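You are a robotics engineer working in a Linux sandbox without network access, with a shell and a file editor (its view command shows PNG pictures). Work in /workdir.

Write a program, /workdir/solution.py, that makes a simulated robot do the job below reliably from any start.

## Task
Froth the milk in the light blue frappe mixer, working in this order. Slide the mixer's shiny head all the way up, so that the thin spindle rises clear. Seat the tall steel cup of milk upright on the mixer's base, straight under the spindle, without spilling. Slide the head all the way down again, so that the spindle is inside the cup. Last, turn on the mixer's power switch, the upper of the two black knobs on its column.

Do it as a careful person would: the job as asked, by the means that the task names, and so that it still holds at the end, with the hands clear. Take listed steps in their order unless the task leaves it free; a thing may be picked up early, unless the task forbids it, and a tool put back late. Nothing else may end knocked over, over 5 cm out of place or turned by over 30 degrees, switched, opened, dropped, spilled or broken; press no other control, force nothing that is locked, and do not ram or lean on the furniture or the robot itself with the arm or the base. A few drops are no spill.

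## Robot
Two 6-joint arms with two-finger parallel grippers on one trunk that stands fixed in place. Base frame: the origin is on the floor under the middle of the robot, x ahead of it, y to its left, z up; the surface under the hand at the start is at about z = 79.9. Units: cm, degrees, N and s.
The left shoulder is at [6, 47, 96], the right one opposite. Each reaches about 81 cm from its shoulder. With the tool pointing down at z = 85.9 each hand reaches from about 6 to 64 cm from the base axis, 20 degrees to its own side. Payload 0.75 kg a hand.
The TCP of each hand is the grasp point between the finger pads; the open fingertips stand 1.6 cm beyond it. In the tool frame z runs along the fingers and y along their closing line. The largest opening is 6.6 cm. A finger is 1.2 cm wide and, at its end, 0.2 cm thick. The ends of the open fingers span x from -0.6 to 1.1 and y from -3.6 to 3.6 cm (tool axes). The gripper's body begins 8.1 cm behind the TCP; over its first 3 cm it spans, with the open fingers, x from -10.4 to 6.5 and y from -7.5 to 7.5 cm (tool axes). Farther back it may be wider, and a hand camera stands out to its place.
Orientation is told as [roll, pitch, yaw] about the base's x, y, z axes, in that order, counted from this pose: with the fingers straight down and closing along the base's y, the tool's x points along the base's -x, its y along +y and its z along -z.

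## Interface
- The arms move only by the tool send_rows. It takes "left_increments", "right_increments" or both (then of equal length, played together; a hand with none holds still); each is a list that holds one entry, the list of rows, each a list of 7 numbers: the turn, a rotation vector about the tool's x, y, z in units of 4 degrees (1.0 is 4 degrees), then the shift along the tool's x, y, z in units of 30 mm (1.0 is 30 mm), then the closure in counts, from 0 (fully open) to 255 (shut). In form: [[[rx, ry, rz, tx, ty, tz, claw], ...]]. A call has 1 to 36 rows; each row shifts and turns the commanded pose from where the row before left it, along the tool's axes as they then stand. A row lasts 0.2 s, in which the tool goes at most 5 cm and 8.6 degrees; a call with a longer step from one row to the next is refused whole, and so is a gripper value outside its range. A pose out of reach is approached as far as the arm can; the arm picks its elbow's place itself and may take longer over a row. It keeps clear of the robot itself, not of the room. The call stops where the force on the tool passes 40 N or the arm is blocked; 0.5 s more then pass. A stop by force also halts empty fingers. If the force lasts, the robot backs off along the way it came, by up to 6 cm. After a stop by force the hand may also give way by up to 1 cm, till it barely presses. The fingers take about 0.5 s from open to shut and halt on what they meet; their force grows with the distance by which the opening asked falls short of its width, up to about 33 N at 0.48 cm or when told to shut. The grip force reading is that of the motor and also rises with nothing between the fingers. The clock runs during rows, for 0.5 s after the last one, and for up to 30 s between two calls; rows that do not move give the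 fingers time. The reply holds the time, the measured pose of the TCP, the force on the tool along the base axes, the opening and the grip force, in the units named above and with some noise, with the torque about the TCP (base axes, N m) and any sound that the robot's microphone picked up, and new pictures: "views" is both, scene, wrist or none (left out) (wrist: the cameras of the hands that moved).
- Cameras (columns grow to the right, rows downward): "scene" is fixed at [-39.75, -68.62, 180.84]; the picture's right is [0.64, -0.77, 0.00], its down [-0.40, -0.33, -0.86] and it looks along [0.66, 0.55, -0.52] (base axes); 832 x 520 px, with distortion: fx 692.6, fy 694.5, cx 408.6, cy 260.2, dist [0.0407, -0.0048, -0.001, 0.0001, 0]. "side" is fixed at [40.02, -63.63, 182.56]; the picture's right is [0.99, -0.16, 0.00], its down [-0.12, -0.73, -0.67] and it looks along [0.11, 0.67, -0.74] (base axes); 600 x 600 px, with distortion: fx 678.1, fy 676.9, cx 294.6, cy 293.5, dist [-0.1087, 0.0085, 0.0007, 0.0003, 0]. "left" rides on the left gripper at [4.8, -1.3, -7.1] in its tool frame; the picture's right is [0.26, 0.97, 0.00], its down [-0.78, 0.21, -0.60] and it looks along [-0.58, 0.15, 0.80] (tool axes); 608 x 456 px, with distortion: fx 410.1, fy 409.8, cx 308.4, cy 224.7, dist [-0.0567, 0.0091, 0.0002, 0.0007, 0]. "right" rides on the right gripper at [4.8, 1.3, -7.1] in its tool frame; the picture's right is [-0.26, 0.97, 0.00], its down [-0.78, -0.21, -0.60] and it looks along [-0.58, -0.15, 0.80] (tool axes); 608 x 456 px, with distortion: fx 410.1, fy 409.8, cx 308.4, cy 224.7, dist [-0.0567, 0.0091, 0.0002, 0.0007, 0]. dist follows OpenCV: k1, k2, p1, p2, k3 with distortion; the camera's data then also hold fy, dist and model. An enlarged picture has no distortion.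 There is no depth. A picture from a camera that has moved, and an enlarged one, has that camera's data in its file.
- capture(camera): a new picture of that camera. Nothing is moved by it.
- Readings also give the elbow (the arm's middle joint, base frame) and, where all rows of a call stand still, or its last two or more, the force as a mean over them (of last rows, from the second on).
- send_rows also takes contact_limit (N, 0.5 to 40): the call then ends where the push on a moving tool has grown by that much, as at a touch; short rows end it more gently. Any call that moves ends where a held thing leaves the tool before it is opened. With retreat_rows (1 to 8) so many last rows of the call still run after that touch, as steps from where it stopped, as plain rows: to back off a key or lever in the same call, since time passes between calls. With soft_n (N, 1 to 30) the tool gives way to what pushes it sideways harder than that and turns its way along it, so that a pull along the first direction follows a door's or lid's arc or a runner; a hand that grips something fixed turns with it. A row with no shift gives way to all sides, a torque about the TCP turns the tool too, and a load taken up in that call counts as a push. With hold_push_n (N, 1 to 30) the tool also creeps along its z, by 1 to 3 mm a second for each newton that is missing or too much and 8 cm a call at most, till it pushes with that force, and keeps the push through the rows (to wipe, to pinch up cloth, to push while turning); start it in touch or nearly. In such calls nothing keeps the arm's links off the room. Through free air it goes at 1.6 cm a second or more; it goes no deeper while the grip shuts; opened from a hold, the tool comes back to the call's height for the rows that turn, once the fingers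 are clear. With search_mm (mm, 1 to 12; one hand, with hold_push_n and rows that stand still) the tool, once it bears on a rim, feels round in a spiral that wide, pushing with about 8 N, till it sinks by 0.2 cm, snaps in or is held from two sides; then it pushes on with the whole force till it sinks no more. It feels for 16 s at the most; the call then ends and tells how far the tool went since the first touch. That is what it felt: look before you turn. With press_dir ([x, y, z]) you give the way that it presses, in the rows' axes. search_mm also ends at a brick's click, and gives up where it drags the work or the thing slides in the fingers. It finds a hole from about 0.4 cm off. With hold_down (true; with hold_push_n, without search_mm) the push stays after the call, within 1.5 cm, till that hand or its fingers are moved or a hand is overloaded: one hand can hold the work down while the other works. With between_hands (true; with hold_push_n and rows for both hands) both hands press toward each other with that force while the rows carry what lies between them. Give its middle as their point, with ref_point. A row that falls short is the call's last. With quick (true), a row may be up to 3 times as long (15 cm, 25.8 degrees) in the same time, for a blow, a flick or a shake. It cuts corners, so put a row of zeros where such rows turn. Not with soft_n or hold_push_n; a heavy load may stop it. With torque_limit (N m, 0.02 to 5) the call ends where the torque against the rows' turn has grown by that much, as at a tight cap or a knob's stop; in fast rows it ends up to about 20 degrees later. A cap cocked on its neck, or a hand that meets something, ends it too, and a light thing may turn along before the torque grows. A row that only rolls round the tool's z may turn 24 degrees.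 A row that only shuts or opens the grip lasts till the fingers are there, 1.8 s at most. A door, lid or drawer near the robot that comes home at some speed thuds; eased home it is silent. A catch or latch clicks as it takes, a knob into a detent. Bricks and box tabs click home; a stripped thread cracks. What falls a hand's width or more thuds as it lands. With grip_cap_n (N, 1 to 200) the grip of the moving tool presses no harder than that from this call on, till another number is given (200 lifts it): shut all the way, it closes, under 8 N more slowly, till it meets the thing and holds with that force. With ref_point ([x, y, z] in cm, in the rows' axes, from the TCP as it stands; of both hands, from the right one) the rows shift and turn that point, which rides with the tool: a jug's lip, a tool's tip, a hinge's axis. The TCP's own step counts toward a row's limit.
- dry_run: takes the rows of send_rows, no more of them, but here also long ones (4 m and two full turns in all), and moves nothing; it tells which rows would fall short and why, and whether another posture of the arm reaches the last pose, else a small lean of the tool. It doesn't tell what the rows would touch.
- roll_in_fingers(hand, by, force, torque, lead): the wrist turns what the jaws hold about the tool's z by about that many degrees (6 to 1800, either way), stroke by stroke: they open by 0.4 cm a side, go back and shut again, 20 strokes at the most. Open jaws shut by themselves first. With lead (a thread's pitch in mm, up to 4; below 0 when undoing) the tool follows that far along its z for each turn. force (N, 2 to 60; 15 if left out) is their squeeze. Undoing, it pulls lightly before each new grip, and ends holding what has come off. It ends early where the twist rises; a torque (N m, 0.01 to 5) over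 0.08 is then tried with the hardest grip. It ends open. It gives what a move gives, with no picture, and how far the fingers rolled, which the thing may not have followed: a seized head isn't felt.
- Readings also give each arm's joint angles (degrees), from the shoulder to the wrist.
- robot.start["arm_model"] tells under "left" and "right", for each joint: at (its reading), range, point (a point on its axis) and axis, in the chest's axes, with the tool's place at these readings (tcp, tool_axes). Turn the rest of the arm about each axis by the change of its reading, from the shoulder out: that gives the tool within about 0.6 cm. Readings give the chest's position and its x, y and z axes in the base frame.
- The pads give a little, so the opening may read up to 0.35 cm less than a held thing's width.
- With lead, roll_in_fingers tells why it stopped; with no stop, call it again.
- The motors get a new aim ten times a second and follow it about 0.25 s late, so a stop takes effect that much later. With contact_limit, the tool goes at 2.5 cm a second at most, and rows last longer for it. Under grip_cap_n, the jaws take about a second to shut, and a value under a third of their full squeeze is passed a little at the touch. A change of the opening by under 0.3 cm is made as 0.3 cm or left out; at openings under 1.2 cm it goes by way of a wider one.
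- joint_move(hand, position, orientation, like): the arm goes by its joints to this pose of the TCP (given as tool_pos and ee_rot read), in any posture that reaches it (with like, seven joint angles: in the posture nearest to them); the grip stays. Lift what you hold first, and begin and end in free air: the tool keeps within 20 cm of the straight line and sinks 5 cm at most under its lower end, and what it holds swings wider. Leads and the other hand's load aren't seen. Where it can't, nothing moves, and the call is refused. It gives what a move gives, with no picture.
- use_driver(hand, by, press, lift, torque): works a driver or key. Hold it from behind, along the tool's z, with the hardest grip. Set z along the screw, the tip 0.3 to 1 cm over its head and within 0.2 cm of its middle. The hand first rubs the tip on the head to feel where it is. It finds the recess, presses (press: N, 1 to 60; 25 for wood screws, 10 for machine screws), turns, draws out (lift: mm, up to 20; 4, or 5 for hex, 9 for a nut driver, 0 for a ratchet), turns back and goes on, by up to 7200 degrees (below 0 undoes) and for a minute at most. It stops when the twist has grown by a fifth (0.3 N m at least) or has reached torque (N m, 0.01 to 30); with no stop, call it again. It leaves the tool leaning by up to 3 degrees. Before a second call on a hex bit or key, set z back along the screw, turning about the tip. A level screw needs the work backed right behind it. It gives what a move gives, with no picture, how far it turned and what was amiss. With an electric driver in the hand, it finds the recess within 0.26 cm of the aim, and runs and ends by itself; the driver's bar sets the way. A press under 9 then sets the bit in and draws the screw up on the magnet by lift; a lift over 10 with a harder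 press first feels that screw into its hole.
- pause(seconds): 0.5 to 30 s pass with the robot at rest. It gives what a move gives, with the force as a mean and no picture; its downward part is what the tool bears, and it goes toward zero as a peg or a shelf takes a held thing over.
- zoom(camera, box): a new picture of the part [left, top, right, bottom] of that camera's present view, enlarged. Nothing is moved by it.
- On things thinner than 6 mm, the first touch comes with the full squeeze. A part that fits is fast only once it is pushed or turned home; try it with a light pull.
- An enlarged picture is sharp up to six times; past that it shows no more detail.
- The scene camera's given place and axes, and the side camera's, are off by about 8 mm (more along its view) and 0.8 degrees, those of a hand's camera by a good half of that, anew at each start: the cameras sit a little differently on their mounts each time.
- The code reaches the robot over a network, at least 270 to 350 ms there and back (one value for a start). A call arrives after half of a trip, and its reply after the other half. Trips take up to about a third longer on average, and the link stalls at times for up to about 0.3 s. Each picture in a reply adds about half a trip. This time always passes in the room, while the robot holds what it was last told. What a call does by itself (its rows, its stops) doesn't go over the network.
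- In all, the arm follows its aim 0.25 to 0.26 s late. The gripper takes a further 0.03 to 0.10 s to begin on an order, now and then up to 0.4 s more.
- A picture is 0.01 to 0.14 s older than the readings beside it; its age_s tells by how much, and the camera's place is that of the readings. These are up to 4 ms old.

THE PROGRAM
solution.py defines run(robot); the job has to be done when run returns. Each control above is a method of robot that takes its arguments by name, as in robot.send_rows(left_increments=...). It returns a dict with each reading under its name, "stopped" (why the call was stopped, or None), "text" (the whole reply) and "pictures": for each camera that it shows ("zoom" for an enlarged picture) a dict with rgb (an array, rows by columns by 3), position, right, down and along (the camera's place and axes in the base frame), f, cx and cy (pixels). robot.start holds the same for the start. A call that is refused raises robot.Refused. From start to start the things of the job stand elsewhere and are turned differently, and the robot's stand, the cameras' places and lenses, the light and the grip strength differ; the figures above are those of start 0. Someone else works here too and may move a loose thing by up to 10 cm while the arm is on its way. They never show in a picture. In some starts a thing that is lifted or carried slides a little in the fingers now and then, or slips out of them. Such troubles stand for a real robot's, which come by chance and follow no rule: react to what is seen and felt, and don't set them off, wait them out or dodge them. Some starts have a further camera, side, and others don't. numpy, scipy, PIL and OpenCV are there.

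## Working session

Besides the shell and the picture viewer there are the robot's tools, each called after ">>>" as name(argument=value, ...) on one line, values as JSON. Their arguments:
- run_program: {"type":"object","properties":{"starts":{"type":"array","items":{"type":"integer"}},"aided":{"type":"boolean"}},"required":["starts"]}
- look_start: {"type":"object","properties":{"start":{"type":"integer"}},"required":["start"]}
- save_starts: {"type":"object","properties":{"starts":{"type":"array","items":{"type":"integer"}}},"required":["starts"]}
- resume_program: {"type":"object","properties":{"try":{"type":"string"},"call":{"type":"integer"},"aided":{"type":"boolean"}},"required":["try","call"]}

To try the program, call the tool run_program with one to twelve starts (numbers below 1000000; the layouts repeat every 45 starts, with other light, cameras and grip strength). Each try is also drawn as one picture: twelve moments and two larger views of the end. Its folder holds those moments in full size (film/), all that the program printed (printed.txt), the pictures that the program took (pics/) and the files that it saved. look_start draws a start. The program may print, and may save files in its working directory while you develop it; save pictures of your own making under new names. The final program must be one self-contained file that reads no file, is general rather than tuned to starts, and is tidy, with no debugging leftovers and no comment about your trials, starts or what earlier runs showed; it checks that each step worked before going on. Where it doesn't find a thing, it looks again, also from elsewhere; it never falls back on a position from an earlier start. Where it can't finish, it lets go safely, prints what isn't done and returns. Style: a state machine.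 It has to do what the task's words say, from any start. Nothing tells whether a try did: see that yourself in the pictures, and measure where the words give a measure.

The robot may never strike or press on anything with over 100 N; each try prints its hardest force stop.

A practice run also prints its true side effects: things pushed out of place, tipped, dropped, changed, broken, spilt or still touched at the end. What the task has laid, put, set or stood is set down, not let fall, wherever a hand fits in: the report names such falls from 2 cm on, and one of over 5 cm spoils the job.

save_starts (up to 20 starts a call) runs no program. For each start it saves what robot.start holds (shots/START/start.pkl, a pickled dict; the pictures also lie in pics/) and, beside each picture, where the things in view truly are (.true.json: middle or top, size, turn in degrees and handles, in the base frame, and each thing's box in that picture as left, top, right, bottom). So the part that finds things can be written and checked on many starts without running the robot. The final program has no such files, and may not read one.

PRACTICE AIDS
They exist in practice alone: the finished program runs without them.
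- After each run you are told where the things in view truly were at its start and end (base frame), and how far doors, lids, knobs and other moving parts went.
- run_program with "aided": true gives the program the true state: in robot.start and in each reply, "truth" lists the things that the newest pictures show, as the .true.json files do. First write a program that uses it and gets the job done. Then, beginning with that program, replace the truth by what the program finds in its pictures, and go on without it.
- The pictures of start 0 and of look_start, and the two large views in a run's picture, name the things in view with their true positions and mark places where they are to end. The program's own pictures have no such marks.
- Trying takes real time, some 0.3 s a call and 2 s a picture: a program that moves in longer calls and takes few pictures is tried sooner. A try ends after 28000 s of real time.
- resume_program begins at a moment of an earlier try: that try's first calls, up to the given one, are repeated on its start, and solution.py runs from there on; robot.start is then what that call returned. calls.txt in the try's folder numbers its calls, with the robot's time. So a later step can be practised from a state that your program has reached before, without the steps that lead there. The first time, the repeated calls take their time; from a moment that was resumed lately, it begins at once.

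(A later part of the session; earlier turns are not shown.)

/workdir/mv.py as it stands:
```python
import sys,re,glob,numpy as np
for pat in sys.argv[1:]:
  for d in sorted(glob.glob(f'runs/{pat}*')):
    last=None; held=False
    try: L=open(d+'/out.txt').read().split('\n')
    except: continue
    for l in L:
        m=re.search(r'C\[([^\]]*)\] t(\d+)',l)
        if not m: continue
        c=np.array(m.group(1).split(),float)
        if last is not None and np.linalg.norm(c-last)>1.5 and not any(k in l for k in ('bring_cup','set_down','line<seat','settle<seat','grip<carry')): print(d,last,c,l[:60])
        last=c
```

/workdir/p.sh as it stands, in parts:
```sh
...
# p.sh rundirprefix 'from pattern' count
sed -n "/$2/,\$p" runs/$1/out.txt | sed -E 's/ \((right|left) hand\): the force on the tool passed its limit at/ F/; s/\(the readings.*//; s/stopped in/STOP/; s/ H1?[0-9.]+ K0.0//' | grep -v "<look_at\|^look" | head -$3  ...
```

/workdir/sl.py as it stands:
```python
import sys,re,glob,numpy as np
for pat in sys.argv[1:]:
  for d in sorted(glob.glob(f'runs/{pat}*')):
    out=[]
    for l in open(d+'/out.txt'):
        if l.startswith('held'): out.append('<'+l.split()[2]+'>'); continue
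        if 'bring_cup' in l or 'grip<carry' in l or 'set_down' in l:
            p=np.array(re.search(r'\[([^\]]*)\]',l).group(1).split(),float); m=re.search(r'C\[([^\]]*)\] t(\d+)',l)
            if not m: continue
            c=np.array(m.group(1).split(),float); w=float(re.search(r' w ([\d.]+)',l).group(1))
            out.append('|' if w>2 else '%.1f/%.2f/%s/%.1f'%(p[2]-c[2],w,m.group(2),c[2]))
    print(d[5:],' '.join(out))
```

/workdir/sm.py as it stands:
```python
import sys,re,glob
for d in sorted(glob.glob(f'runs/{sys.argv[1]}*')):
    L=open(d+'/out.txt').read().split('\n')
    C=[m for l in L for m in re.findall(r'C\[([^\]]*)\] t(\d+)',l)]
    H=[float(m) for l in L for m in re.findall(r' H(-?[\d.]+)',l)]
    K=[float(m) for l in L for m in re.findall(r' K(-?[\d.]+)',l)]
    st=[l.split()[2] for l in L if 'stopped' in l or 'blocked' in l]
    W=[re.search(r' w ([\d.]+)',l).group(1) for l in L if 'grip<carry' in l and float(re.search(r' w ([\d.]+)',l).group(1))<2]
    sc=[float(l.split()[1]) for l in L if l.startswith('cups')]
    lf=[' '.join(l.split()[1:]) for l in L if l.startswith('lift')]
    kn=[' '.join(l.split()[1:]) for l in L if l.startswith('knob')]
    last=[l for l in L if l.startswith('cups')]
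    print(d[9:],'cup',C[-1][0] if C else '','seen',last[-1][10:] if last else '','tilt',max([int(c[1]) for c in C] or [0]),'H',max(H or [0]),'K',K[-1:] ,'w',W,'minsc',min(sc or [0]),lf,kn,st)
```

>>> run_program(starts=[390,436,3,666,52,56,58,62,89], aided=true)

```text
start 390: the program ran to its end; ended at 353 s after 159 calls; force stops 0; side effects: none; picture: runs/032_start390/film.png
truly, at the start (base frame, cm): mixer head middle [65.0, -15.9, 106.6], slid to 12.0 (shut 0.0, open 12.0); tall mixer cup middle [51.1, 11.3, 85.5], turned 36.0 degrees; mixer cup stand top [64.0, -15.9, 82.8], turned -89.0 degrees; power switch of the frappe mixer middle [73.1, -25.2, 105.2], turned to 0.0 degrees (shut 0.0, open 90.0); juicer cover middle [51.3, 39.5, 117.2], turned to 0.0 degrees (shut 0.0, open 95.0); still water key middle [54.3, -49.2, 114.2], slid to -0.0 (shut 0.0, open 0.4); sparkling water key middle [54.5, -59.2, 114.2], slid to -0.0 (shut 0.0, open 0.4); juicer start key middle [51.3, 36.8, 131.8], slid to -0.0 (shut 0.0, open 0.4); left squeezing drum middle [61.1, 47.0, 118.8], turned to -0.0 degrees (shut 0.0, open 360.0); power switch of the orange juicer middle [50.8, 25.8, 131.8], turned to 90.0 degrees (shut 0.0, open 90.0); right squeezing drum middle [61.4, 33.0, 118.8], turned to -0.0 degrees (shut 0.0, open 360.0); white-lidded ginseng canister middle [32.1, 69.4, 87.9], turned -89.0 degrees; peel drawer middle [57.4, 49.9, 88.2], slid to 0.0 (shut 0.0, open 11.0); mixer rinse key middle [51.3, 81.3, 103.0], slid to -0.0 (shut 0.0, open 0.4)
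truly, at the end (base frame, cm): mixer head middle [65.0, -15.9, 106.6], slid to 12.0 (shut 0.0, open 12.0); tall mixer cup middle [63.2, -14.6, 88.5], turned -54.0 degrees; mixer cup stand top [64.0, -15.9, 82.8], turned -89.0 degrees; power switch of the frappe mixer middle [73.1, -25.2, 105.2], turned to 90.0 degrees (shut 0.0, open 90.0); juicer cover middle [51.3, 39.5, 117.2], turned to 0.0 degrees (shut 0.0, open 95.0); still water key middle [54.3, -49.2, 114.2], slid to -0.0 (shut 0.0, open 0.4); sparkling water key middle [54.5, -59.2, 114.2], slid to -0.0 (shut 0.0, open 0.4); juicer start key middle [51.3, 36.8, 131.8], slid to -0.0 (shut 0.0, open 0.4); left squeezing drum middle [61.1, 47.0, 118.8], turned to -0.0 degrees (shut 0.0, open 360.0); power switch of the orange juicer middle [50.8, 25.8, 131.8], turned to 90.0 degrees (shut 0.0, open 90.0); right squeezing drum middle [61.4, 33.0, 118.8], turned to -0.0 degrees (shut 0.0, open 360.0); white-lidded ginseng canister middle [32.1, 69.4, 87.9], turned -89.0 degrees; peel drawer middle [57.4, 49.9, 88.2], slid to 0.0 (shut 0.0, open 11.0); mixer rinse key middle [51.3, 81.3, 103.0], slid to -0.0 (shut 0.0, open 0.4)
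truly, parts that move: mixer head slides from 0 (shut) to 120 (open) mm: 120 at the start, -0 to 120 on the way, 120 at the end; power switch of the frappe mixer turns from 0 (shut) to 90 (open) degrees: 0 at the start, 0 to 90 on the way, 90 at the end; juicer cover turns from 0 (shut) to 95 (open) degrees: 0 at the start, 0 to 0 on the way, 0 at the end; still water key slides from 0 (shut) to 4 (open) mm: -0 at the start, -0 to -0 on the way, -0 at the end; sparkling water key slides from 0 (shut) to 4 (open) mm: -0 at the start, -0 to -0 on the way, -0 at the end; juicer start key slides from 0 (shut) to 4 (open) mm: -0 at the start, -0 to -0 on the way, -0 at the end; left squeezing drum turns from 0 (shut) to 360 (open) degrees: -0 at the start, -0 to -0 on the way, -0 at the end; power switch of the orange juicer turns from 0 (shut) to 90 (open) degrees: 90 at the start, 90 to 90 on the way, 90 at the end
Done: the cup is seated, the head is down and the power is on.
[1, 1, 1, 3, 2, 1, 2, 1, 0] stops 0

start 436: the program ran to its end; ended at 303 s after 127 calls; force stops 0; side effects: none; picture: runs/032_start436/film.png
truly, at the start (base frame, cm): mixer head middle [74.4, -17.7, 106.1], slid to 12.0 (shut 0.0, open 12.0); tall mixer cup middle [50.2, 3.7, 84.9], turned 178.0 degrees; mixer cup stand top [73.4, -17.8, 82.2], turned -85.0 degrees; power switch of the frappe mixer middle [83.0, -26.5, 104.7], turned to 0.0 degrees (shut 0.0, open 90.0); juicer cover middle [57.4, 36.8, 116.7], turned to 0.0 degrees (shut 0.0, open 95.0); juicer start key middle [57.6, 34.1, 131.2], slid to -0.0 (shut 0.0, open 0.4); white-lidded ginseng canister middle [36.5, 65.5, 87.4], turned -85.0 degrees; still water key middle [65.7, -51.5, 113.7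], slid to -0.0 (shut 0.0, open 0.4); left squeezing drum middle [66.8, 44.9, 118.2], turned to -0.0 degrees (shut 0.0, open 360.0); sparkling water key middle [66.5, -61.5, 113.7], slid to -0.0 (shut 0.0, open 0.4); power switch of the orange juicer middle [57.8, 23.1, 131.2], turned to 90.0 degrees (shut 0.0, open 90.0); mixer rinse key middle [55.0, 78.5, 102.4], slid to -0.0 (shut 0.0, open 0.4); peel drawer middle [62.9, 47.6, 87.7], slid to 0.0 (shut 0.0, open 11.0)
truly, at the end (base frame, cm): mixer head middle [74.4, -17.7, 106.1], slid to 12.0 (shut 0.0, open 12.0); tall mixer cup middle [75.0, -18.2, 87.9], turned 167.0 degrees; mixer cup stand top [73.4, -17.8, 82.2], turned -85.0 degrees; power switch of the frappe mixer middle [83.0, -26.5, 104.7], turned to 90.0 degrees (shut 0.0, open 90.0); juicer cover middle [57.4, 36.8, 116.7], turned to 0.0 degrees (shut 0.0, open 95.0); juicer start key middle [57.6, 34.1, 131.2], slid to -0.0 (shut 0.0, open 0.4); white-lidded ginseng canister middle [36.5, 65.5, 87.4], turned -85.0 degrees; still water key middle [65.7, -51.5, 113.7], slid to -0.0 (shut 0.0, open 0.4); left squeezing drum middle [66.8, 44.9, 118.2], turned to -0.0 degrees (shut 0.0, open 360.0); sparkling water key middle [66.5, -61.5, 113.7], slid to -0.0 (shut 0.0, open 0.4); power switch of the orange juicer middle [57.8, 23.1, 131.2], turned to 90.0 degrees (shut 0.0, open 90.0); mixer rinse key middle [55.0, 78.5, 102.4], slid to -0.0 (shut 0.0, open 0.4); peel drawer middle [62.9, 47.6, 87.7], slid to 0.0 (shut 0.0, open 11.0)
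truly, parts that move: mixer head slides from 0 (shut) to 120 (open) mm: 120 at the start, 2.1 to 120 on the way, 120 at the end; power switch of the frappe mixer turns from 0 (shut) to 90 (open) degrees: 0 at the start, 0 to 90 on the way, 90 at the end; juicer cover turns from 0 (shut) to 95 (open) degrees: 0 at the start, 0 to 0 on the way, 0 at the end; juicer start key slides from 0 (shut) to 4 (open) mm: -0 at the start, -0 to -0 on the way, -0 at the end; still water key slides from 0 (shut) to 4 (open) mm: -0 at the start, -0 to -0 on the way, -0 at the end; left squeezing drum turns from 0 (shut) to 360 (open) degrees: -0 at the start, -0 to -0 on the way, -0 at the end; sparkling water key slides from 0 (shut) to 4 (open) mm: -0 at the start, -0 to -0 on the way, -0 at the end; power switch of the orange juicer turns from 0 (shut) to 90 (open) degrees: 90 at the start, 90 to 90 on the way, 90 at the end
Done: the cup is seated, the head is down and the power is on.
[1, 2, 1, 1, 2, 1, 2, 1, 0] stops 0

start 3: the program ran to its end; ended at 319 s after 139 calls; force stops 0; side effects: none; picture: runs/032_start3/film.png
truly, at the start (base frame, cm): mixer head middle [61.8, -4.3, 106.8], slid to 12.0 (shut 0.0, open 12.0); tall mixer cup middle [64.6, 11.9, 85.7], turned -58.0 degrees; mixer cup stand top [60.8, -4.4, 82.9], turned -88.0 degrees; power switch of the frappe mixer middle [70.0, -13.6, 105.4], turned to 0.0 degrees (shut 0.0, open 90.0); juicer cover middle [47.6, 51.0, 117.4], turned to 0.0 degrees (shut 0.0, open 95.0); sparkling water key middle [51.7, -47.7, 114.4], slid to -0.0 (shut 0.0, open 0.4); still water key middle [51.3, -37.7, 114.4], slid to -0.0 (shut 0.0, open 0.4); juicer start key middle [47.7, 48.3, 131.9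], slid to -0.0 (shut 0.0, open 0.4); power switch of the orange juicer middle [47.3, 37.2, 131.9], turned to 90.0 degrees (shut 0.0, open 90.0); right squeezing drum middle [57.8, 44.6, 118.9], turned to -0.0 degrees (shut 0.0, open 360.0); left squeezing drum middle [57.3, 58.6, 118.9], turned to -0.0 degrees (shut 0.0, open 360.0); soda gas valve middle [66.9, -58.2, 113.9], turned to 0.0 degrees (shut 0.0, open 180.0); peel drawer middle [53.6, 61.4, 88.4], slid to 0.0 (shut 0.0, open 11.0); power switch of the cream whipper middle [54.0, -78.1, 99.9], turned to 90.0 degrees (shut 0.0, open 90.0); white-lidded ginseng canister middle [28.1, 80.7, 88.1], turned -88.0 degrees
truly, at the end (base frame, cm): mixer head middle [61.8, -4.3, 106.8], slid to 12.0 (shut 0.0, open 12.0); tall mixer cup middle [61.8, -2.8, 88.7], turned -128.0 degrees; power switch of the frappe mixer middle [70.0, -13.6, 105.4], turned to 90.0 degrees (shut 0.0, open 90.0); juicer cover middle [47.6, 51.0, 117.4], turned to 0.0 degrees (shut 0.0, open 95.0); sparkling water key middle [51.7, -47.7, 114.4], slid to -0.0 (shut 0.0, open 0.4); still water key middle [51.3, -37.7, 114.4], slid to -0.0 (shut 0.0, open 0.4); juicer start key middle [47.7, 48.3, 131.9], slid to -0.0 (shut 0.0, open 0.4); power switch of the orange juicer middle [47.3, 37.2, 131.9], turned to 90.0 degrees (shut 0.0, open 90.0); right squeezing drum middle [57.8, 44.6, 118.9], turned to -0.0 degrees (shut 0.0, open 360.0); left squeezing drum middle [57.3, 58.6, 118.9], turned to -0.0 degrees (shut 0.0, open 360.0); soda gas valve middle [66.9, -58.2, 113.9], turned to 0.0 degrees (shut 0.0, open 180.0); peel drawer middle [53.6, 61.4, 88.4], slid to 0.0 (shut 0.0, open 11.0); power switch of the cream whipper middle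 [54.0, -78.1, 99.9], turned to 90.0 degrees (shut 0.0, open 90.0); white-lidded ginseng canister middle [28.1, 80.7, 88.1], turned -88.0 degrees
truly, parts that move: mixer head slides from 0 (shut) to 120 (open) mm: 120 at the start, -0 to 120 on the way, 120 at the end; power switch of the frappe mixer turns from 0 (shut) to 90 (open) degrees: 0 at the start, 0 to 90 on the way, 90 at the end; juicer cover turns from 0 (shut) to 95 (open) degrees: 0 at the start, 0 to 0 on the way, 0 at the end; sparkling water key slides from 0 (shut) to 4 (open) mm: -0 at the start, -0 to -0 on the way, -0 at the end; still water key slides from 0 (shut) to 4 (open) mm: -0 at the start, -0 to -0 on the way, -0 at the end; juicer start key slides from 0 (shut) to 4 (open) mm: -0 at the start, -0 to -0 on the way, -0 at the end; power switch of the orange juicer turns from 0 (shut) to 90 (open) degrees: 90 at the start, 90 to 90 on the way, 90 at the end; right squeezing drum turns from 0 (shut) to 360 (open) degrees: -0 at the start, -0 to -0 on the way, -0 at the end
Done: the cup is seated, the head is down and the power is on.
[1, 1, 1, 2, 2, 1, 2, 1, 0] stops 0

start 666: the program ran to its end; ended at 299 s after 120 calls; force stops 1, the hardest at 40 N; side effects: none; picture: runs/032_start666/film.png
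truly, at the start (base frame, cm): mixer head middle [61.9, 4.8, 106.0], slid to 12.0 (shut 0.0, open 12.0); tall mixer cup middle [39.3, 27.5, 84.8], turned 125.0 degrees; mixer cup stand top [60.9, 4.7, 82.1], turned -88.0 degrees; juicer cover middle [47.7, 60.1, 116.5], turned to 0.0 degrees (shut 0.0, open 95.0); power switch of the orange juicer middle [47.4, 46.3, 131.1], turned to 90.0 degrees (shut 0.0, open 90.0); sparkling water key middle [51.8, -38.6, 113.6], slid to -0.0 (shut 0.0, open 0.4); juicer start key middle [47.8, 57.3, 131.1], slid to -0.0 (shut 0.0, open 0.4); still water key middle [51.5, -28.6, 113.6], slid to -0.0 (shut 0.0, open 0.4); right squeezing drum middle [57.9, 53.7, 118.1], turned to -0.0 degrees (shut 0.0, open 360.0); left squeezing drum middle [57.5, 67.7, 118.1], turned to -0.0 degrees (shut 0.0, open 360.0); power switch of the cream whipper middle [54.1, -69.0, 99.1], turned to 90.0 degrees (shut 0.0, open 90.0); cream well lid middle [62.7, -75.3, 120.6], turned to -0.0 degrees (shut 0.0, open 88.0); peel drawer middle [53.8, 70.5, 87.5], slid to 0.0 (shut 0.0, open 11.0); cream key middle [55.2, -82.0, 107.6], slid to -0.0 (shut 0.0, open 0.4)
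truly, at the end (base frame, cm): mixer head middle [61.9, 4.8, 106.0], slid to 12.0 (shut 0.0, open 12.0); tall mixer cup middle [62.6, 3.8, 87.8], turned 145.0 degrees; mixer cup stand top [60.9, 4.7, 82.1], turned -88.0 degrees; power switch of the frappe mixer middle [70.1, -4.5, 104.6], turned to 90.0 degrees (shut 0.0, open 90.0); juicer cover middle [47.7, 60.1, 116.5], turned to 0.0 degrees (shut 0.0, open 95.0); power switch of the orange juicer middle [47.4, 46.3, 131.1], turned to 90.0 degrees (shut 0.0, open 90.0); sparkling water key middle [51.8, -38.6, 113.6], slid to -0.0 (shut 0.0, open 0.4); juicer start key middle [47.8, 57.3, 131.1], slid to -0.0 (shut 0.0, open 0.4); still water key middle [51.5, -28.6, 113.6], slid to -0.0 (shut 0.0, open 0.4); right squeezing drum middle [57.9, 53.7, 118.1], turned to -0.0 degrees (shut 0.0, open 360.0); left squeezing drum middle [57.5, 67.7, 118.1], turned to -0.0 degrees (shut 0.0, open 360.0); power switch of the cream whipper middle [54.1, -69.0, 99.1], turned to 90.0 degrees (shut 0.0, open 90.0); cream well lid middle [62.7, -75.3, 120.6], turned to -0.0 degrees (shut 0.0, open 88.0); cream key middle [55.2, -82.0, 107.6], slid to -0.0 (shut 0.0, open 0.4); peel drawer middle [53.8, 70.5, 87.5], slid to 0.0 (shut 0.0, open 11.0)
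truly, parts that move: mixer head slides from 0 (shut) to 120 (open) mm: 120 at the start, 2.8 to 120 on the way, 120 at the end; juicer cover turns from 0 (shut) to 95 (open) degrees: 0 at the start, 0 to 0 on the way, 0 at the end; power switch of the orange juicer turns from 0 (shut) to 90 (open) degrees: 90 at the start, 90 to 90 on the way, 90 at the end; sparkling water key slides from 0 (shut) to 4 (open) mm: -0 at the start, -0 to -0 on the way, -0 at the end; juicer start key slides from 0 (shut) to 4 (open) mm: -0 at the start, -0 to -0 on the way, -0 at the end; still water key slides from 0 (shut) to 4 (open) mm: -0 at the start, -0 to -0 on the way, -0 at the end; right squeezing drum turns from 0 (shut) to 360 (open) degrees: -0 at the start, -0 to -0 on the way, -0 at the end; left squeezing drum turns from 0 (shut) to 360 (open) degrees: -0 at the start, -0 to -0 on the way, -0 at the end
Done: the cup is seated, the head is down and the power is on.
[1, 1, 1, 1, 2, 1, 2, 1, 0] stops 1

start 52: the program ran to its end; ended at 323 s after 148 calls; force stops 0; side effects: none; picture: runs/032_start52/film.png
truly, at the start (base frame, cm): mixer head middle [65.8, -13.2, 106.0], slid to 12.0 (shut 0.0, open 12.0); tall mixer cup middle [57.8, 13.2, 84.9], turned 166.0 degrees; mixer cup stand top [64.8, -13.2, 82.1], turned -94.0 degrees; power switch of the frappe mixer middle [73.0, -23.2, 104.6], turned to 0.0 degrees (shut 0.0, open 90.0); still water key middle [52.1, -45.4, 113.6], slid to -0.0 (shut 0.0, open 0.4); sparkling water key middle [51.5, -55.4, 113.6], slid to -0.0 (shut 0.0, open 0.4); juicer cover middle [57.0, 43.2, 116.6], turned to 0.0 degrees (shut 0.0, open 95.0); juicer start key middle [56.8, 40.5, 131.1],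 slid to -0.0 (shut 0.0, open 0.4); power switch of the orange juicer middle [55.4, 29.6, 131.1], turned to 90.0 degrees (shut 0.0, open 90.0); left squeezing drum middle [67.5, 49.8, 118.1], turned to -0.0 degrees (shut 0.0, open 360.0); right squeezing drum middle [66.5, 35.8, 118.1], turned to -0.0 degrees (shut 0.0, open 360.0); white-lidded ginseng canister middle [40.6, 74.6, 87.3], turned -94.0 degrees; peel drawer middle [64.1, 53.0, 87.6], slid to 0.0 (shut 0.0, open 11.0)
truly, at the end (base frame, cm): mixer head middle [65.8, -13.2, 106.0], slid to 12.0 (shut 0.0, open 12.0); tall mixer cup middle [66.2, -13.9, 87.9], turned 152.0 degrees; mixer cup stand top [64.8, -13.2, 82.1], turned -94.0 degrees; power switch of the frappe mixer middle [73.0, -23.2, 104.6], turned to 90.0 degrees (shut 0.0, open 90.0); still water key middle [52.1, -45.4, 113.6], slid to -0.0 (shut 0.0, open 0.4); sparkling water key middle [51.5, -55.4, 113.6], slid to -0.0 (shut 0.0, open 0.4); juicer cover middle [57.0, 43.2, 116.6], turned to 0.0 degrees (shut 0.0, open 95.0); juicer start key middle [56.8, 40.5, 131.1], slid to -0.0 (shut 0.0, open 0.4); power switch of the orange juicer middle [55.4, 29.6, 131.1], turned to 90.0 degrees (shut 0.0, open 90.0); left squeezing drum middle [67.5, 49.8, 118.1], turned to -0.0 degrees (shut 0.0, open 360.0); right squeezing drum middle [66.5, 35.8, 118.1], turned to -0.0 degrees (shut 0.0, open 360.0); white-lidded ginseng canister middle [40.6, 74.6, 87.3], turned -94.0 degrees
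truly, parts that move: mixer head slides from 0 (shut) to 120 (open) mm: 120 at the start, -0 to 120 on the way, 120 at the end; power switch of the frappe mixer turns from 0 (shut) to 90 (open) degrees: 0 at the start, 0 to 90 on the way, 90 at the end; still water key slides from 0 (shut) to 4 (open) mm: -0 at the start, -0 to -0 on the way, -0 at the end; sparkling water key slides from 0 (shut) to 4 (open) mm: -0 at the start, -0 to -0 on the way, -0 at the end; juicer cover turns from 0 (shut) to 95 (open) degrees: 0 at the start, 0 to 0 on the way, 0 at the end; juicer start key slides from 0 (shut) to 4 (open) mm: -0 at the start, -0 to -0 on the way, -0 at the end; power switch of the orange juicer turns from 0 (shut) to 90 (open) degrees: 90 at the start, 90 to 90 on the way, 90 at the end; left squeezing drum turns from 0 (shut) to 360 (open) degrees: -0 at the start, -0 to -0 on the way, -0 at the end
Done: the cup is seated, the head is down and the power is on.
[1, 1, 1, 2, 2, 1, 3, 1, 0] stops 1

start 56: the program ran to its end; ended at 302 s after 134 calls; force stops 0; side effects: none; picture: runs/032_start56/film.png
truly, at the start (base frame, cm): mixer head middle [63.4, -9.6, 106.8], slid to 12.0 (shut 0.0, open 12.0); tall mixer cup middle [47.1, 11.5, 85.7], turned 1.0 degrees; mixer cup stand top [62.4, -9.5, 82.9], turned -94.0 degrees; power switch of the frappe mixer middle [70.6, -19.6, 105.4], turned to 0.0 degrees (shut 0.0, open 90.0); sparkling water key middle [48.8, -51.6, 114.4], slid to -0.0 (shut 0.0, open 0.4); still water key middle [49.6, -41.7, 114.4], slid to -0.0 (shut 0.0, open 0.4); juicer cover middle [55.0, 46.9, 117.4], turned to 0.0 degrees (shut 0.0, open 95.0); juicer start key middle [54.8, 44.2, 131.9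], slid to -0.0 (shut 0.0, open 0.4); power switch of the orange juicer middle [53.3, 33.3, 131.9], turned to 90.0 degrees (shut 0.0, open 90.0); left squeezing drum middle [65.5, 53.4, 118.9], turned to -0.0 degrees (shut 0.0, open 360.0); white-lidded ginseng canister middle [38.7, 78.4, 88.1], turned -94.0 degrees; power switch of the cream whipper middle [48.0, -82.2, 99.9], turned to 90.0 degrees (shut 0.0, open 90.0); peel drawer middle [62.1, 56.7, 88.4], slid to 0.0 (shut 0.0, open 11.0)
truly, at the end (base frame, cm): mixer head middle [63.4, -9.6, 106.8], slid to 12.0 (shut 0.0, open 12.0); tall mixer cup middle [61.1, -8.7, 88.7], turned -30.0 degrees; mixer cup stand top [62.4, -9.5, 82.9], turned -94.0 degrees; power switch of the frappe mixer middle [70.6, -19.6, 105.4], turned to 90.0 degrees (shut 0.0, open 90.0); sparkling water key middle [48.8, -51.6, 114.4], slid to -0.0 (shut 0.0, open 0.4); still water key middle [49.6, -41.7, 114.4], slid to -0.0 (shut 0.0, open 0.4); juicer cover middle [55.0, 46.9, 117.4], turned to 0.0 degrees (shut 0.0, open 95.0); juicer start key middle [54.8, 44.2, 131.9], slid to -0.0 (shut 0.0, open 0.4); power switch of the orange juicer middle [53.3, 33.3, 131.9], turned to 90.0 degrees (shut 0.0, open 90.0); left squeezing drum middle [65.5, 53.4, 118.9], turned to -0.0 degrees (shut 0.0, open 360.0); power switch of the cream whipper middle [48.0, -82.2, 99.9], turned to 90.0 degrees (shut 0.0, open 90.0); white-lidded ginseng canister middle [38.7, 78.4, 88.1], turned -94.0 degrees; peel drawer middle [62.1, 56.7, 88.4], slid to 0.0 (shut 0.0, open 11.0)
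truly, parts that move: mixer head slides from 0 (shut) to 120 (open) mm: 120 at the start, -0 to 120 on the way, 120 at the end; power switch of the frappe mixer turns from 0 (shut) to 90 (open) degrees: 0 at the start, 0 to 90 on the way, 90 at the end; sparkling water key slides from 0 (shut) to 4 (open) mm: -0 at the start, -0 to -0 on the way, -0 at the end; still water key slides from 0 (shut) to 4 (open) mm: -0 at the start, -0 to -0 on the way, -0 at the end; juicer cover turns from 0 (shut) to 95 (open) degrees: 0 at the start, 0 to 0 on the way, 0 at the end; juicer start key slides from 0 (shut) to 4 (open) mm: -0 at the start, -0 to -0 on the way, -0 at the end; power switch of the orange juicer turns from 0 (shut) to 90 (open) degrees: 90 at the start, 90 to 90 on the way, 90 at the end; left squeezing drum turns from 0 (shut) to 360 (open) degrees: -0 at the start, -0 to -0 on the way, -0 at the end
Done: the cup is seated, the head is down and the power is on.
[1, 1, 1, 2, 2, 1, 2, 1, 0] stops 0

start 58: the program ran to its end; ended at 292 s after 125 calls; force stops 0; side effects: none; picture: runs/032_start58/film.png
truly, at the start (base frame, cm): mixer head middle [70.3, -19.0, 107.7], slid to 12.0 (shut 0.0, open 12.0); tall mixer cup middle [47.3, 3.5, 86.6], turned 27.0 degrees; mixer cup stand top [69.3, -19.1, 83.8], turned -83.0 degrees; power switch of the frappe mixer middle [79.2, -27.5, 106.3], turned to 0.0 degrees (shut 0.0, open 90.0); juicer cover middle [51.3, 34.9, 118.3], turned to 0.0 degrees (shut 0.0, open 95.0); left squeezing drum middle [60.4, 43.3, 119.8], turned to -0.0 degrees (shut 0.0, open 360.0); white-lidded ginseng canister middle [29.4, 62.8, 89.0], turned -83.0 degrees; juicer start key middle [51.6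, 32.2, 132.8], slid to -0.0 (shut 0.0, open 0.4); still water key middle [62.7, -53.1, 115.3], slid to -0.0 (shut 0.0, open 0.4); mixer rinse key middle [47.4, 76.5, 104.0], slid to -0.0 (shut 0.0, open 0.4); right squeezing drum middle [62.0, 29.4, 119.8], turned to -0.0 degrees (shut 0.0, open 360.0); peel drawer middle [56.4, 45.9, 89.3], slid to 0.0 (shut 0.0, open 11.0); sparkling water key middle [63.9, -63.0, 115.3], slid to -0.0 (shut 0.0, open 0.4); power switch of the orange juicer middle [52.2, 21.2, 132.8], turned to 90.0 degrees (shut 0.0, open 90.0); powder door middle [47.6, 85.0, 123.9], turned to 0.0 degrees (shut 0.0, open 95.0); ginseng key middle [46.4, 84.9, 104.0], slid to -0.0 (shut 0.0, open 0.4)
truly, at the end (base frame, cm): mixer head middle [70.3, -19.0, 107.7], slid to 12.0 (shut 0.0, open 12.0); tall mixer cup middle [67.8, -18.1, 89.6], turned -32.0 degrees; mixer cup stand top [69.3, -19.1, 83.8], turned -83.0 degrees; power switch of the frappe mixer middle [79.2, -27.5, 106.3], turned to 90.0 degrees (shut 0.0, open 90.0); juicer cover middle [51.3, 34.9, 118.3], turned to 0.0 degrees (shut 0.0, open 95.0); left squeezing drum middle [60.4, 43.3, 119.8], turned to -0.0 degrees (shut 0.0, open 360.0); white-lidded ginseng canister middle [29.4, 62.8, 89.0], turned -83.0 degrees; juicer start key middle [51.6, 32.2, 132.8], slid to -0.0 (shut 0.0, open 0.4); still water key middle [62.7, -53.1, 115.3], slid to -0.0 (shut 0.0, open 0.4); mixer rinse key middle [47.4, 76.5, 104.0], slid to -0.0 (shut 0.0, open 0.4); right squeezing drum middle [62.0, 29.4, 119.8], turned to -0.0 degrees (shut 0.0, open 360.0); peel drawer middle [56.4, 45.9, 89.3], slid to 0.0 (shut 0.0, open 11.0); sparkling water key middle [63.9, -63.0, 115.3], slid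 to -0.0 (shut 0.0, open 0.4); power switch of the orange juicer middle [52.2, 21.2, 132.8], turned to 90.0 degrees (shut 0.0, open 90.0); powder door middle [47.6, 85.0, 123.9], turned to 0.0 degrees (shut 0.0, open 95.0); ginseng key middle [46.4, 84.9, 104.0], slid to -0.0 (shut 0.0, open 0.4)
truly, parts that move: mixer head slides from 0 (shut) to 120 (open) mm: 120 at the start, -0 to 120 on the way, 120 at the end; power switch of the frappe mixer turns from 0 (shut) to 90 (open) degrees: 0 at the start, 0 to 90 on the way, 90 at the end; juicer cover turns from 0 (shut) to 95 (open) degrees: 0 at the start, 0 to 0 on the way, 0 at the end; left squeezing drum turns from 0 (shut) to 360 (open) degrees: -0 at the start, -0 to -0 on the way, -0 at the end; juicer start key slides from 0 (shut) to 4 (open) mm: -0 at the start, -0 to -0 on the way, -0 at the end; still water key slides from 0 (shut) to 4 (open) mm: -0 at the start, -0 to -0 on the way, -0 at the end; mixer rinse key slides from 0 (shut) to 4 (open) mm: -0 at the start, -0 to -0 on the way, -0 at the end; right squeezing drum turns from 0 (shut) to 360 (open) degrees: -0 at the start, -0 to -0 on the way, -0 at the end
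Done: the cup is seated, the head is down and the power is on.
[1, 1, 1, 2, 2, 1, 2, 1, 0] stops 1

start 62: the program ran to its end; ended at 266 s after 113 calls; force stops 0; side effects: none; picture: runs/032_start62/film.png
truly, at the start (base frame, cm): mixer head middle [64.9, -5.5, 107.3], slid to 12.0 (shut 0.0, open 12.0); tall mixer cup middle [43.8, 9.6, 86.1], turned -127.0 degrees; mixer cup stand top [63.9, -5.5, 83.4], turned -90.0 degrees; power switch of the frappe mixer middle [72.8, -15.0, 105.9], turned to 0.0 degrees (shut 0.0, open 90.0); juicer cover middle [52.3, 50.2, 117.9], turned to 0.0 degrees (shut 0.0, open 95.0); still water key middle [53.5, -38.5, 114.9], slid to -0.0 (shut 0.0, open 0.4); juicer start key middle [52.3, 47.5, 132.4], slid to -0.0 (shut 0.0, open 0.4); power switch of the orange juicer middle [51.6, 36.5, 132.4], turned to 90.0 degrees (shut 0.0, open 90.0); right squeezing drum middle [62.3, 43.5, 119.4], turned to -0.0 degrees (shut 0.0, open 360.0); left squeezing drum middle [62.3, 57.5, 119.4], turned to -0.0 degrees (shut 0.0, open 360.0); peel drawer middle [58.7, 60.5, 88.9], slid to 0.0 (shut 0.0, open 11.0); white-lidded ginseng canister middle [33.8, 80.5, 88.6], turned -90.0 degrees; power switch of the cream whipper middle [54.9, -79.0, 100.4], turned to 90.0 degrees (shut 0.0, open 90.0)
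truly, at the end (base frame, cm): mixer head middle [64.9, -5.5, 107.3], slid to 12.0 (shut 0.0, open 12.0); tall mixer cup middle [65.3, -4.7, 89.1], turned -156.0 degrees; mixer cup stand top [63.9, -5.5, 83.4], turned -90.0 degrees; power switch of the frappe mixer middle [72.8, -15.0, 105.9], turned to 89.9 degrees (shut 0.0, open 90.0); juicer cover middle [52.3, 50.2, 117.9], turned to 0.0 degrees (shut 0.0, open 95.0); still water key middle [53.5, -38.5, 114.9], slid to -0.0 (shut 0.0, open 0.4); juicer start key middle [52.3, 47.5, 132.4], slid to -0.0 (shut 0.0, open 0.4); power switch of the orange juicer middle [51.6, 36.5, 132.4], turned to 90.0 degrees (shut 0.0, open 90.0); right squeezing drum middle [62.3, 43.5, 119.4], turned to -0.0 degrees (shut 0.0, open 360.0); left squeezing drum middle [62.3, 57.5, 119.4], turned to -0.0 degrees (shut 0.0, open 360.0); peel drawer middle [58.7, 60.5, 88.9], slid to 0.0 (shut 0.0, open 11.0); white-lidded ginseng canister middle [33.8, 80.5, 88.6], turned -90.0 degrees; power switch of the cream whipper middle [54.9, -79.0, 100.4], turned to 90.0 degrees (shut 0.0, open 90.0)
truly, parts that move: mixer head slides from 0 (shut) to 120 (open) mm: 120 at the start, -0 to 120 on the way, 120 at the end; power switch of the frappe mixer turns from 0 (shut) to 90 (open) degrees: 0 at the start, 0 to 90 on the way, 89.9 at the end; juicer cover turns from 0 (shut) to 95 (open) degrees: 0 at the start, 0 to 0 on the way, 0 at the end; still water key slides from 0 (shut) to 4 (open) mm: -0 at the start, -0 to -0 on the way, -0 at the end; juicer start key slides from 0 (shut) to 4 (open) mm: -0 at the start, -0 to -0 on the way, -0 at the end; power switch of the orange juicer turns from 0 (shut) to 90 (open) degrees: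 90 at the start, 90 to 90 on the way, 90 at the end; right squeezing drum turns from 0 (shut) to 360 (open) degrees: -0 at the start, -0 to -0 on the way, -0 at the end; left squeezing drum turns from 0 (shut) to 360 (open) degrees: -0 at the start, -0 to -0 on the way, -0 at the end
Done: the cup is seated, the head is down and the power is on.
[1, 1, 1, 1, 2, 1, 2, 1, 0] stops 0

start 89: the program ran to its end; ended at 261 s after 107 calls; force stops 0; side effects: none; picture: runs/032_start89/film.png
truly, at the start (base frame, cm): mixer head middle [70.3, -11.8, 106.5], slid to 12.0 (shut 0.0, open 12.0); tall mixer cup middle [46.5, -2.7, 85.3], turned -11.0 degrees; mixer cup stand top [69.3, -11.7, 82.6], turned -96.0 degrees; power switch of the frappe mixer middle [77.1, -22.1, 105.1], turned to 0.0 degrees (shut 0.0, open 90.0); sparkling water key middle [54.3, -53.4, 114.1], slid to -0.0 (shut 0.0, open 0.4); still water key middle [55.4, -43.4, 114.1], slid to -0.0 (shut 0.0, open 0.4); juicer cover middle [63.8, 44.9, 117.0], turned to 0.0 degrees (shut 0.0, open 95.0); juicer start key middle [63.5, 42.2, 131.6], slid to -0.0 (shut 0.0, open 0.4); power switch of the orange juicer middle [61.6, 31.3, 131.6], turned to 90.0 degrees (shut 0.0, open 90.0); right squeezing drum middle [73.1, 37.1, 118.6], turned to -0.0 degrees (shut 0.0, open 360.0); left squeezing drum middle [74.5, 51.1, 118.6], turned to -0.0 degrees (shut 0.0, open 360.0)
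truly, at the end (base frame, cm): mixer head middle [70.3, -11.8, 106.5], slid to 12.0 (shut 0.0, open 12.0); tall mixer cup middle [68.1, -10.5, 88.3], turned -42.0 degrees; mixer cup stand top [69.3, -11.7, 82.6], turned -96.0 degrees; power switch of the frappe mixer middle [77.1, -22.1, 105.1], turned to 89.7 degrees (shut 0.0, open 90.0); sparkling water key middle [54.3, -53.4, 114.1], slid to -0.0 (shut 0.0, open 0.4); still water key middle [55.4, -43.4, 114.1], slid to -0.0 (shut 0.0, open 0.4); juicer cover middle [63.8, 44.9, 117.0], turned to 0.0 degrees (shut 0.0, open 95.0); juicer start key middle [63.5, 42.2, 131.6], slid to -0.0 (shut 0.0, open 0.4); power switch of the orange juicer middle [61.6, 31.3, 131.6], turned to 90.0 degrees (shut 0.0, open 90.0); right squeezing drum middle [73.1, 37.1, 118.6], turned to -0.0 degrees (shut 0.0, open 360.0); left squeezing drum middle [74.5, 51.1, 118.6], turned to -0.0 degrees (shut 0.0, open 360.0)
truly, parts that move: mixer head slides from 0 (shut) to 120 (open) mm: 120 at the start, -0 to 120 on the way, 120 at the end; power switch of the frappe mixer turns from 0 (shut) to 90 (open) degrees: 0 at the start, 0 to 90 on the way, 89.7 at the end; sparkling water key slides from 0 (shut) to 4 (open) mm: -0 at the start, -0 to -0 on the way, -0 at the end; still water key slides from 0 (shut) to 4 (open) mm: -0 at the start, -0 to -0 on the way, -0 at the end; juicer cover turns from 0 (shut) to 95 (open) degrees: 0 at the start, 0 to 0 on the way, 0 at the end; juicer start key slides from 0 (shut) to 4 (open) mm: -0 at the start, -0 to -0 on the way, -0 at the end; power switch of the orange juicer turns from 0 (shut) to 90 (open) degrees: 90 at the start, 90 to 90 on the way, 90 at the end; right squeezing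 drum turns from 0 (shut) to 360 (open) degrees: -0 at the start, -0 to -0 on the way, -0 at the end
Done: the cup is seated, the head is down and the power is on.
[1, 1, 1, 1, 2, 1, 2, 1, 0] stops 0
```

```bash
cd /workdir && python3 sm.py 032; python3 sl.py 032; python3 mv.py 032; for s in 436 666; do grep "pull_bar\|^lift\|relax<slide\|grip<slide" runs/032_start$s/out.txt | sed -E 's/ C\[.*h-?[0-9]+//' | sed -n '8,24p' | cut -c1-150; echo; done
```

```text
start3 cup -0. 0.3 0.  seen [-0.11 0.12 0. ] tilt 12 H 12.0 K [90.0] w ['0.48', '0.65'] minsc 0.47 ['0.61 12.00', '0.57 -0.05'] ['144 2', '146 86'] []
start390 cup 0.2 -0. -0.  seen [0. -0.04 0. ] tilt 8 H 12.0 K [90.0] w ['0.5', '0.55', '0.61'] minsc 0.52 ['0.56 12.15', '0.46 0.05'] ['186 0', '142 90'] []
start436 cup -0. -0. -0. seen [-0.1 -0.1 0. ] tilt 6 H 11.8 K [90.0] w ['0.51'] minsc 0.69 ['0.55 10.60', '0.54 11.85', '0.50 0.00'] ['178 0', '159 88'] []
start52 cup -0.1 0.1 0.1 seen [-0.14 -0.03 0. ] tilt 6 H 12.0 K [90.0] w ['0.44', '0.44'] minsc 0.67 ['0.61 12.05', '0.59 0.00'] ['157 0', '166 8', '137 94'] ['switch_on']
start56 cup 0.1 -0. 0.  seen [0.01 -0.04 0. ] tilt 11 H 12.0 K [90.0] w ['0.51', '0.36'] minsc 0.51 ['0.61 12.05', '0.55 0.00'] ['178 0', '154 88'] []
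start58 cup -0.1 0.1 0.  seen [-0.14 0.04 0. ] tilt 5 H 12.0 K [90.0] w ['0.56', '0.59'] minsc 0.62 ['0.51 12.05', '0.54 0.00'] ['177 2', '159 88'] ['line<bring_cup']
start62 cup -0.1 0.1 -0.1 seen [-0.16 0.07 0. ] tilt 5 H 12.0 K [89.9] w ['0.47'] minsc 0.65 ['0.61 12.05', '0.53 0.00'] ['164 4', '162 92'] []
start666 cup 0.3 0. -0.  seen [0.14 0.08 0. ] tilt 13 H 11.7 K [90.0] w ['0.64'] minsc 0.19 ['0.61 11.75', '0.57 0.05'] ['177 0', '165 90'] ['line<switch_on']
start89 cup 0. 0.1 -0.  seen [-0.15 0.09 0. ] tilt 11 H 12.0 K [89.7] w ['0.38'] minsc 0.65 ['0.65 12.05', '0.53 0.00'] ['174 4', '151 92'] []
032_start3 | 11.4/0.48/3/-2.8 <0.15> 11.3/0.48/4/-1.6 <0.15> 11.2/0.48/5/-1.2 <0.20> 11.3/0.48/4/-1.5 <0.30> 11.3/0.48/5/-2.6 11.2/0.48/5/-2.5 | | 10.8/0.65/4/-2.6 <0.00> 10.7/0.61/6/-1.8 10.7/0.58/6/-1.2 <0.30> 10.6/0.54/7/-0.6 10.6/0.54/7/-0.9 <0.35> 10.5/0.48/9/1.8 <0.35> 10.9/0.44/11/1.6 <1.10> 10.9/0.44/12/1.3 10.9/0.44/11/1.1 |
032_start390 | 11.6/0.50/3/-2.8 <-0.40> 11.8/0.44/5/-1.8 <-0.15> 11.6/0.42/6/-1.3 <-0.10> 11.6/0.42/6/-2.5 11.8/0.42/6/-2.8 11.8/0.42/6/-2.8 | | 11.5/0.55/1/-3.0 <-0.05> 11.2/0.50/3/-1.8 11.1/0.50/4/-1.3 <0.20> 11.7/0.46/7/-1.2 11.7/0.46/7/-1.5 <0.65> 11.6/0.46/7/1.2 <0.70> 11.8/0.46/8/-2.0 11.9/0.46/8/-2.8 11.7/0.44/8/-2.6 | | 11.3/0.61/3/-2.8 <-0.20> 11.0/0.50/6/-1.5 <-0.30> 11.3/0.48/7/-1.6 <0.05> 11.3/0.48/7/1.0 <0.00> 11.5/0.44/8/0.9 11.6/0.44/8/0.5 <0.35> 11.6/0.44/8/0.5 11.6/0.44/8/0.5 |
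032_start436 | 11.1/0.51/5/-2.5 <0.15> 11.2/0.51/5/-1.9 11.3/0.51/5/-1.2 <0.10> 11.3/0.51/5/-0.8 11.1/0.51/5/-1.0 <0.00> 11.3/0.51/5/1.1 <-0.05> 11.1/0.51/6/1.6 11.2/0.51/6/0.8 <0.05> 11.2/0.51/5/0.6 11.1/0.51/5/0.5 11.1/0.51/5/0.5 |
032_start52 | 10.9/0.44/5/-2.5 <0.00> 10.9/0.44/5/-1.4 <-0.40> 10.8/0.44/6/-1.1 <-0.05> 10.9/0.44/6/-2.5 10.9/0.44/6/-2.5 | | 11.2/0.44/4/-2.5 <-0.25> 11.2/0.44/5/-1.4 <-0.10> 11.1/0.44/5/-1.0 <-0.15> 11.1/0.44/4/1.5 <-0.15> 11.1/0.44/5/1.5 <-0.15> 11.0/0.44/5/0.6 11.0/0.44/5/0.6 |
032_start56 | 11.0/0.51/3/-2.7 <0.15> 10.9/0.51/4/-1.6 <-0.10> 11.0/0.51/4/-1.4 <0.20> 11.0/0.51/4/-2.7 11.0/0.49/4/-2.7 | | 10.4/0.36/11/-2.1 <-0.15> 10.5/0.36/11/-0.8 <0.05> 10.5/0.36/11/-0.6 <0.10> 10.4/0.36/11/2.1 <0.00> 10.3/0.36/11/1.8 <0.05> 10.4/0.36/11/1.1 10.4/0.36/11/1.1 |
032_start58 | 11.4/0.56/3/-2.8 <0.25> 11.3/0.53/4/-1.5 <0.25> 13.7/0.00/0/-3.0 13.7/0.00/0/-3.0 | | 11.2/0.59/2/-2.8 <0.00> 11.1/0.56/4/-1.8 11.1/0.56/5/-1.5 <0.15> 11.0/0.56/5/-1.0 <0.05> 11.0/0.56/5/1.2 <0.00> 11.1/0.56/5/1.2 <0.00> 10.9/0.56/5/0.7 10.9/0.56/5/0.5 10.9/0.56/5/0.5 |
032_start62 | 11.1/0.47/3/-2.8 <0.10> 11.1/0.47/4/-1.9 11.2/0.47/4/-1.5 <0.25> 11.1/0.47/4/-0.8 11.0/0.47/4/-1.2 <0.35> 11.1/0.47/4/1.3 <0.25> 11.1/0.47/4/1.2 <0.30> 11.0/0.47/5/0.6 11.1/0.47/5/0.6 |
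032_start666 | 11.0/0.64/1/-2.9 <0.25> 10.2/0.40/13/-0.8 <0.45> 10.2/0.40/13/-0.5 <0.25> 10.3/0.40/13/1.4 10.3/0.40/13/1.9 <0.35> 10.3/0.40/13/1.9 <0.45> 10.2/0.40/13/0.9 10.2/0.40/13/0.9 |
032_start89 | 10.7/0.38/11/-2.1 <0.10> 10.8/0.38/10/-1.0 <-0.05> 10.7/0.38/10/-0.8 <0.10> 10.7/0.38/10/1.8 <-0.05> 10.8/0.38/10/1.7 <0.05> 10.7/0.38/10/0.9 10.7/0.38/11/0.9 |
44.9 r pull_bar<slide_head [-8.8 0.5 31.2] e [-0.2 0. -1.1] F [4 6 -20] w 1.1 q [38 29 77 -120 44 36] H7.2 K0.0
47.4 r pull_bar<slide_head [-8.8 0.6 32.6] e [-0.1 -0. -1. ] F [-2 3 -21] w 1.1 q [37 29 79 -131 45 45] H8.6 K0.0
49.8 r pull_bar<slide_head [-8.7 0.6 34. ] e [-0. -0. -1.] F [-2 0 -22] w 1.07 q [35 29 80 -144 46 55] H9.9 K0.0
51.9 r pull_bar<slide_head [-8.5 0.7 34.7] e [0.2 0.1 -1.7] F [-4 0 -34] w 1.04 q [33 29 80 -151 46 60] H10.5 K0.0
53.5 r relax<slide_head [-8.4 0.6 34.7] e [0.1 -0.1 -0.1] F [9 5 -2] w 1.02 q [33 29 80 -151 45 60] H10.6 K0.0
55.2 r grip<slide_head [-8.4 0.6 34.6] e [0.1 -0.1 -0.1] F [8 5 0] w 4.43 q [33 29 80 -151 45 60] H10.6 K0.0
lift 0.55 10.60
71.2 r grip<slide_head [-15.8 0.9 33.4] e [-0. -0. 0.] F [-11 -11 -1] w 4.4 q [43 18 92 -123 51 39] H10.6 K0.0
77.0 r grip<slide_head [-8.8 0.3 34.5] e [0.1 -0.1 -0. ] F [-11 -4 0] w 1.1 q [37 28 75 -120 43 33] H10.6 K0.0
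79.6 r pull_bar<slide_head [-8.7 0.4 35.4] e [0. 0.1 -1.5] F [-17 -8 -20] w 1.07 q [36 28 76 -131 43 43] H11.3 K0.0
81.7 r pull_bar<slide_head [-8.7 0.4 35.7] e [0.2 0.1 -1.4] F [-3 0 -15] w 1.07 q [35 28 77 -138 45 49] H11.7 K0.0
83.7 r pull_bar<slide_head [-8.8 0.4 35.9] e [0.2 0.1 -1.3] F [3 3 -15] w 1.07 q [34 28 78 -144 45 54] H11.8 K0.0
85.4 r relax<slide_head [-8.7 0.3 35.8] e [0.1 -0.1 -0.1] F [1 0 -2] w 1.07 q [34 28 78 -144 45 54] H11.8 K0.0
87.0 r grip<slide_head [-8.7 0.3 35.8] e [0.1 -0.1 -0.1] F [-1 0 -2] w 4.37 q [34 28 78 -144 45 54] H11.8 K0.0
lift 0.54 11.85
188.8 r grip<slide_head [-15.7 1.2 34.1] e [-0.1 0.1 0.1] F [-10 -9 0] w 4.4 q [43 20 91 -127 56 42] H11.8 K0.0
194.5 r grip<slide_head [-8.8 0.4 35.7] e [0.1 -0.1 -0.1] F [-14 -8 -1] w 1.1 q [37 29 74 -125 46 37] H11.8 K0.0

46.5 r pull_bar<slide_head [-8.6 0.3 33.9] e [0.1 -0.2 -0.7] F [1 5 -14] w 1.12 q [57 37 63 -128 39 26] H9.8 K0.0
49.2 r pull_bar<slide_head [-8.5 0.3 35.7] e [0.2 -0.2 -0.6] F [8 12 -12] w 1.1 q [55 37 64 -144 39 36] H11.5 K0.0
51.3 r pull_bar<slide_head [-8.2 0.5 36. ] e [0.4 -0.1 -1.4] F [-1 3 -27] w 1.06 q [54 37 64 -151 37 40] H11.7 K0.0
53.0 r relax<slide_head [-8.2 0.5 36. ] e [0. -0.1 0. ] F [-7 -8 -5] w 1.05 q [54 37 64 -150 37 40] H11.7 K0.0
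54.7 r grip<slide_head [-8.2 0.5 36. ] e [0.1 -0. -0. ] F [-4 -3 -5] w 4.45 q [54 37 64 -150 37 40] H11.7 K0.0
lift 0.61 11.75
194.6 r grip<slide_head [-15.4 -2. 33.9] e [0. -0. -0.1] F [-8 -15 -1] w 4.4 q [64 27 80 -127 52 30] H11.7 K0.0
200.7 r grip<slide_head [-8.9 0.4 35.6] e [0.1 0.1 -0.1] F [-8 -12 0] w 1.25 q [59 38 58 -122 41 21] H11.6 K0.0
203.1 r pull_bar<slide_head [-8.8 0.4 33.2] e [0.2 0. -0. ] F [-1 -1 9] w 1.13 q [59 38 57 -109 40 14] H9.1 K0.0
205.5 r pull_bar<slide_head [-8.7 0.4 30.4] e [0.2 -0. -0.4] F [-6 -14 4] w 1.12 q [60 39 57 -97 40 8] H6.3 K0.0
207.8 r pull_bar<slide_head [-8.8 0.3 27.7] e [0.2 0.1 -0.2] F [6 3 3] w 1.12 q [60 39 56 -85 40 0] H3.6 K0.0
210.6 r pull_bar<slide_head [-8.7 0.3 25.7] e [0.2 0.1 0.4] F [-2 -6 3] w 1.11 q [59 39 55 -72 39 -8] H1.7 K0.0
213.1 r pull_bar<slide_head [-8.7 0.4 24.1] e [0.2 0.1 0.7] F [1 0 3] w 1.12 q [57 39 54 -58 37 -18] H0.0 K0.0
215.4 r pull_bar<slide_head [-8.7 0.3 24.1] e [0.3 0.1 1.4] F [4 8 8] w 1.11 q [56 39 53 -49 37 -25] H0.0 K0.0
217.1 r relax<slide_head [-8.7 0.3 24.1] e [-0. 0. -0.] F [5 7 0] w 1.1 q [56 39 52 -48 37 -26] H0.0 K0.0
218.8 r grip<slide_head [-8.6 0.3 24.1] e [0. -0.1 0.1] F [6 12 2] w 4.4 q [56 39 53 -49 37 -26] H0.0 K0.0
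lift 0.57 0.05
```

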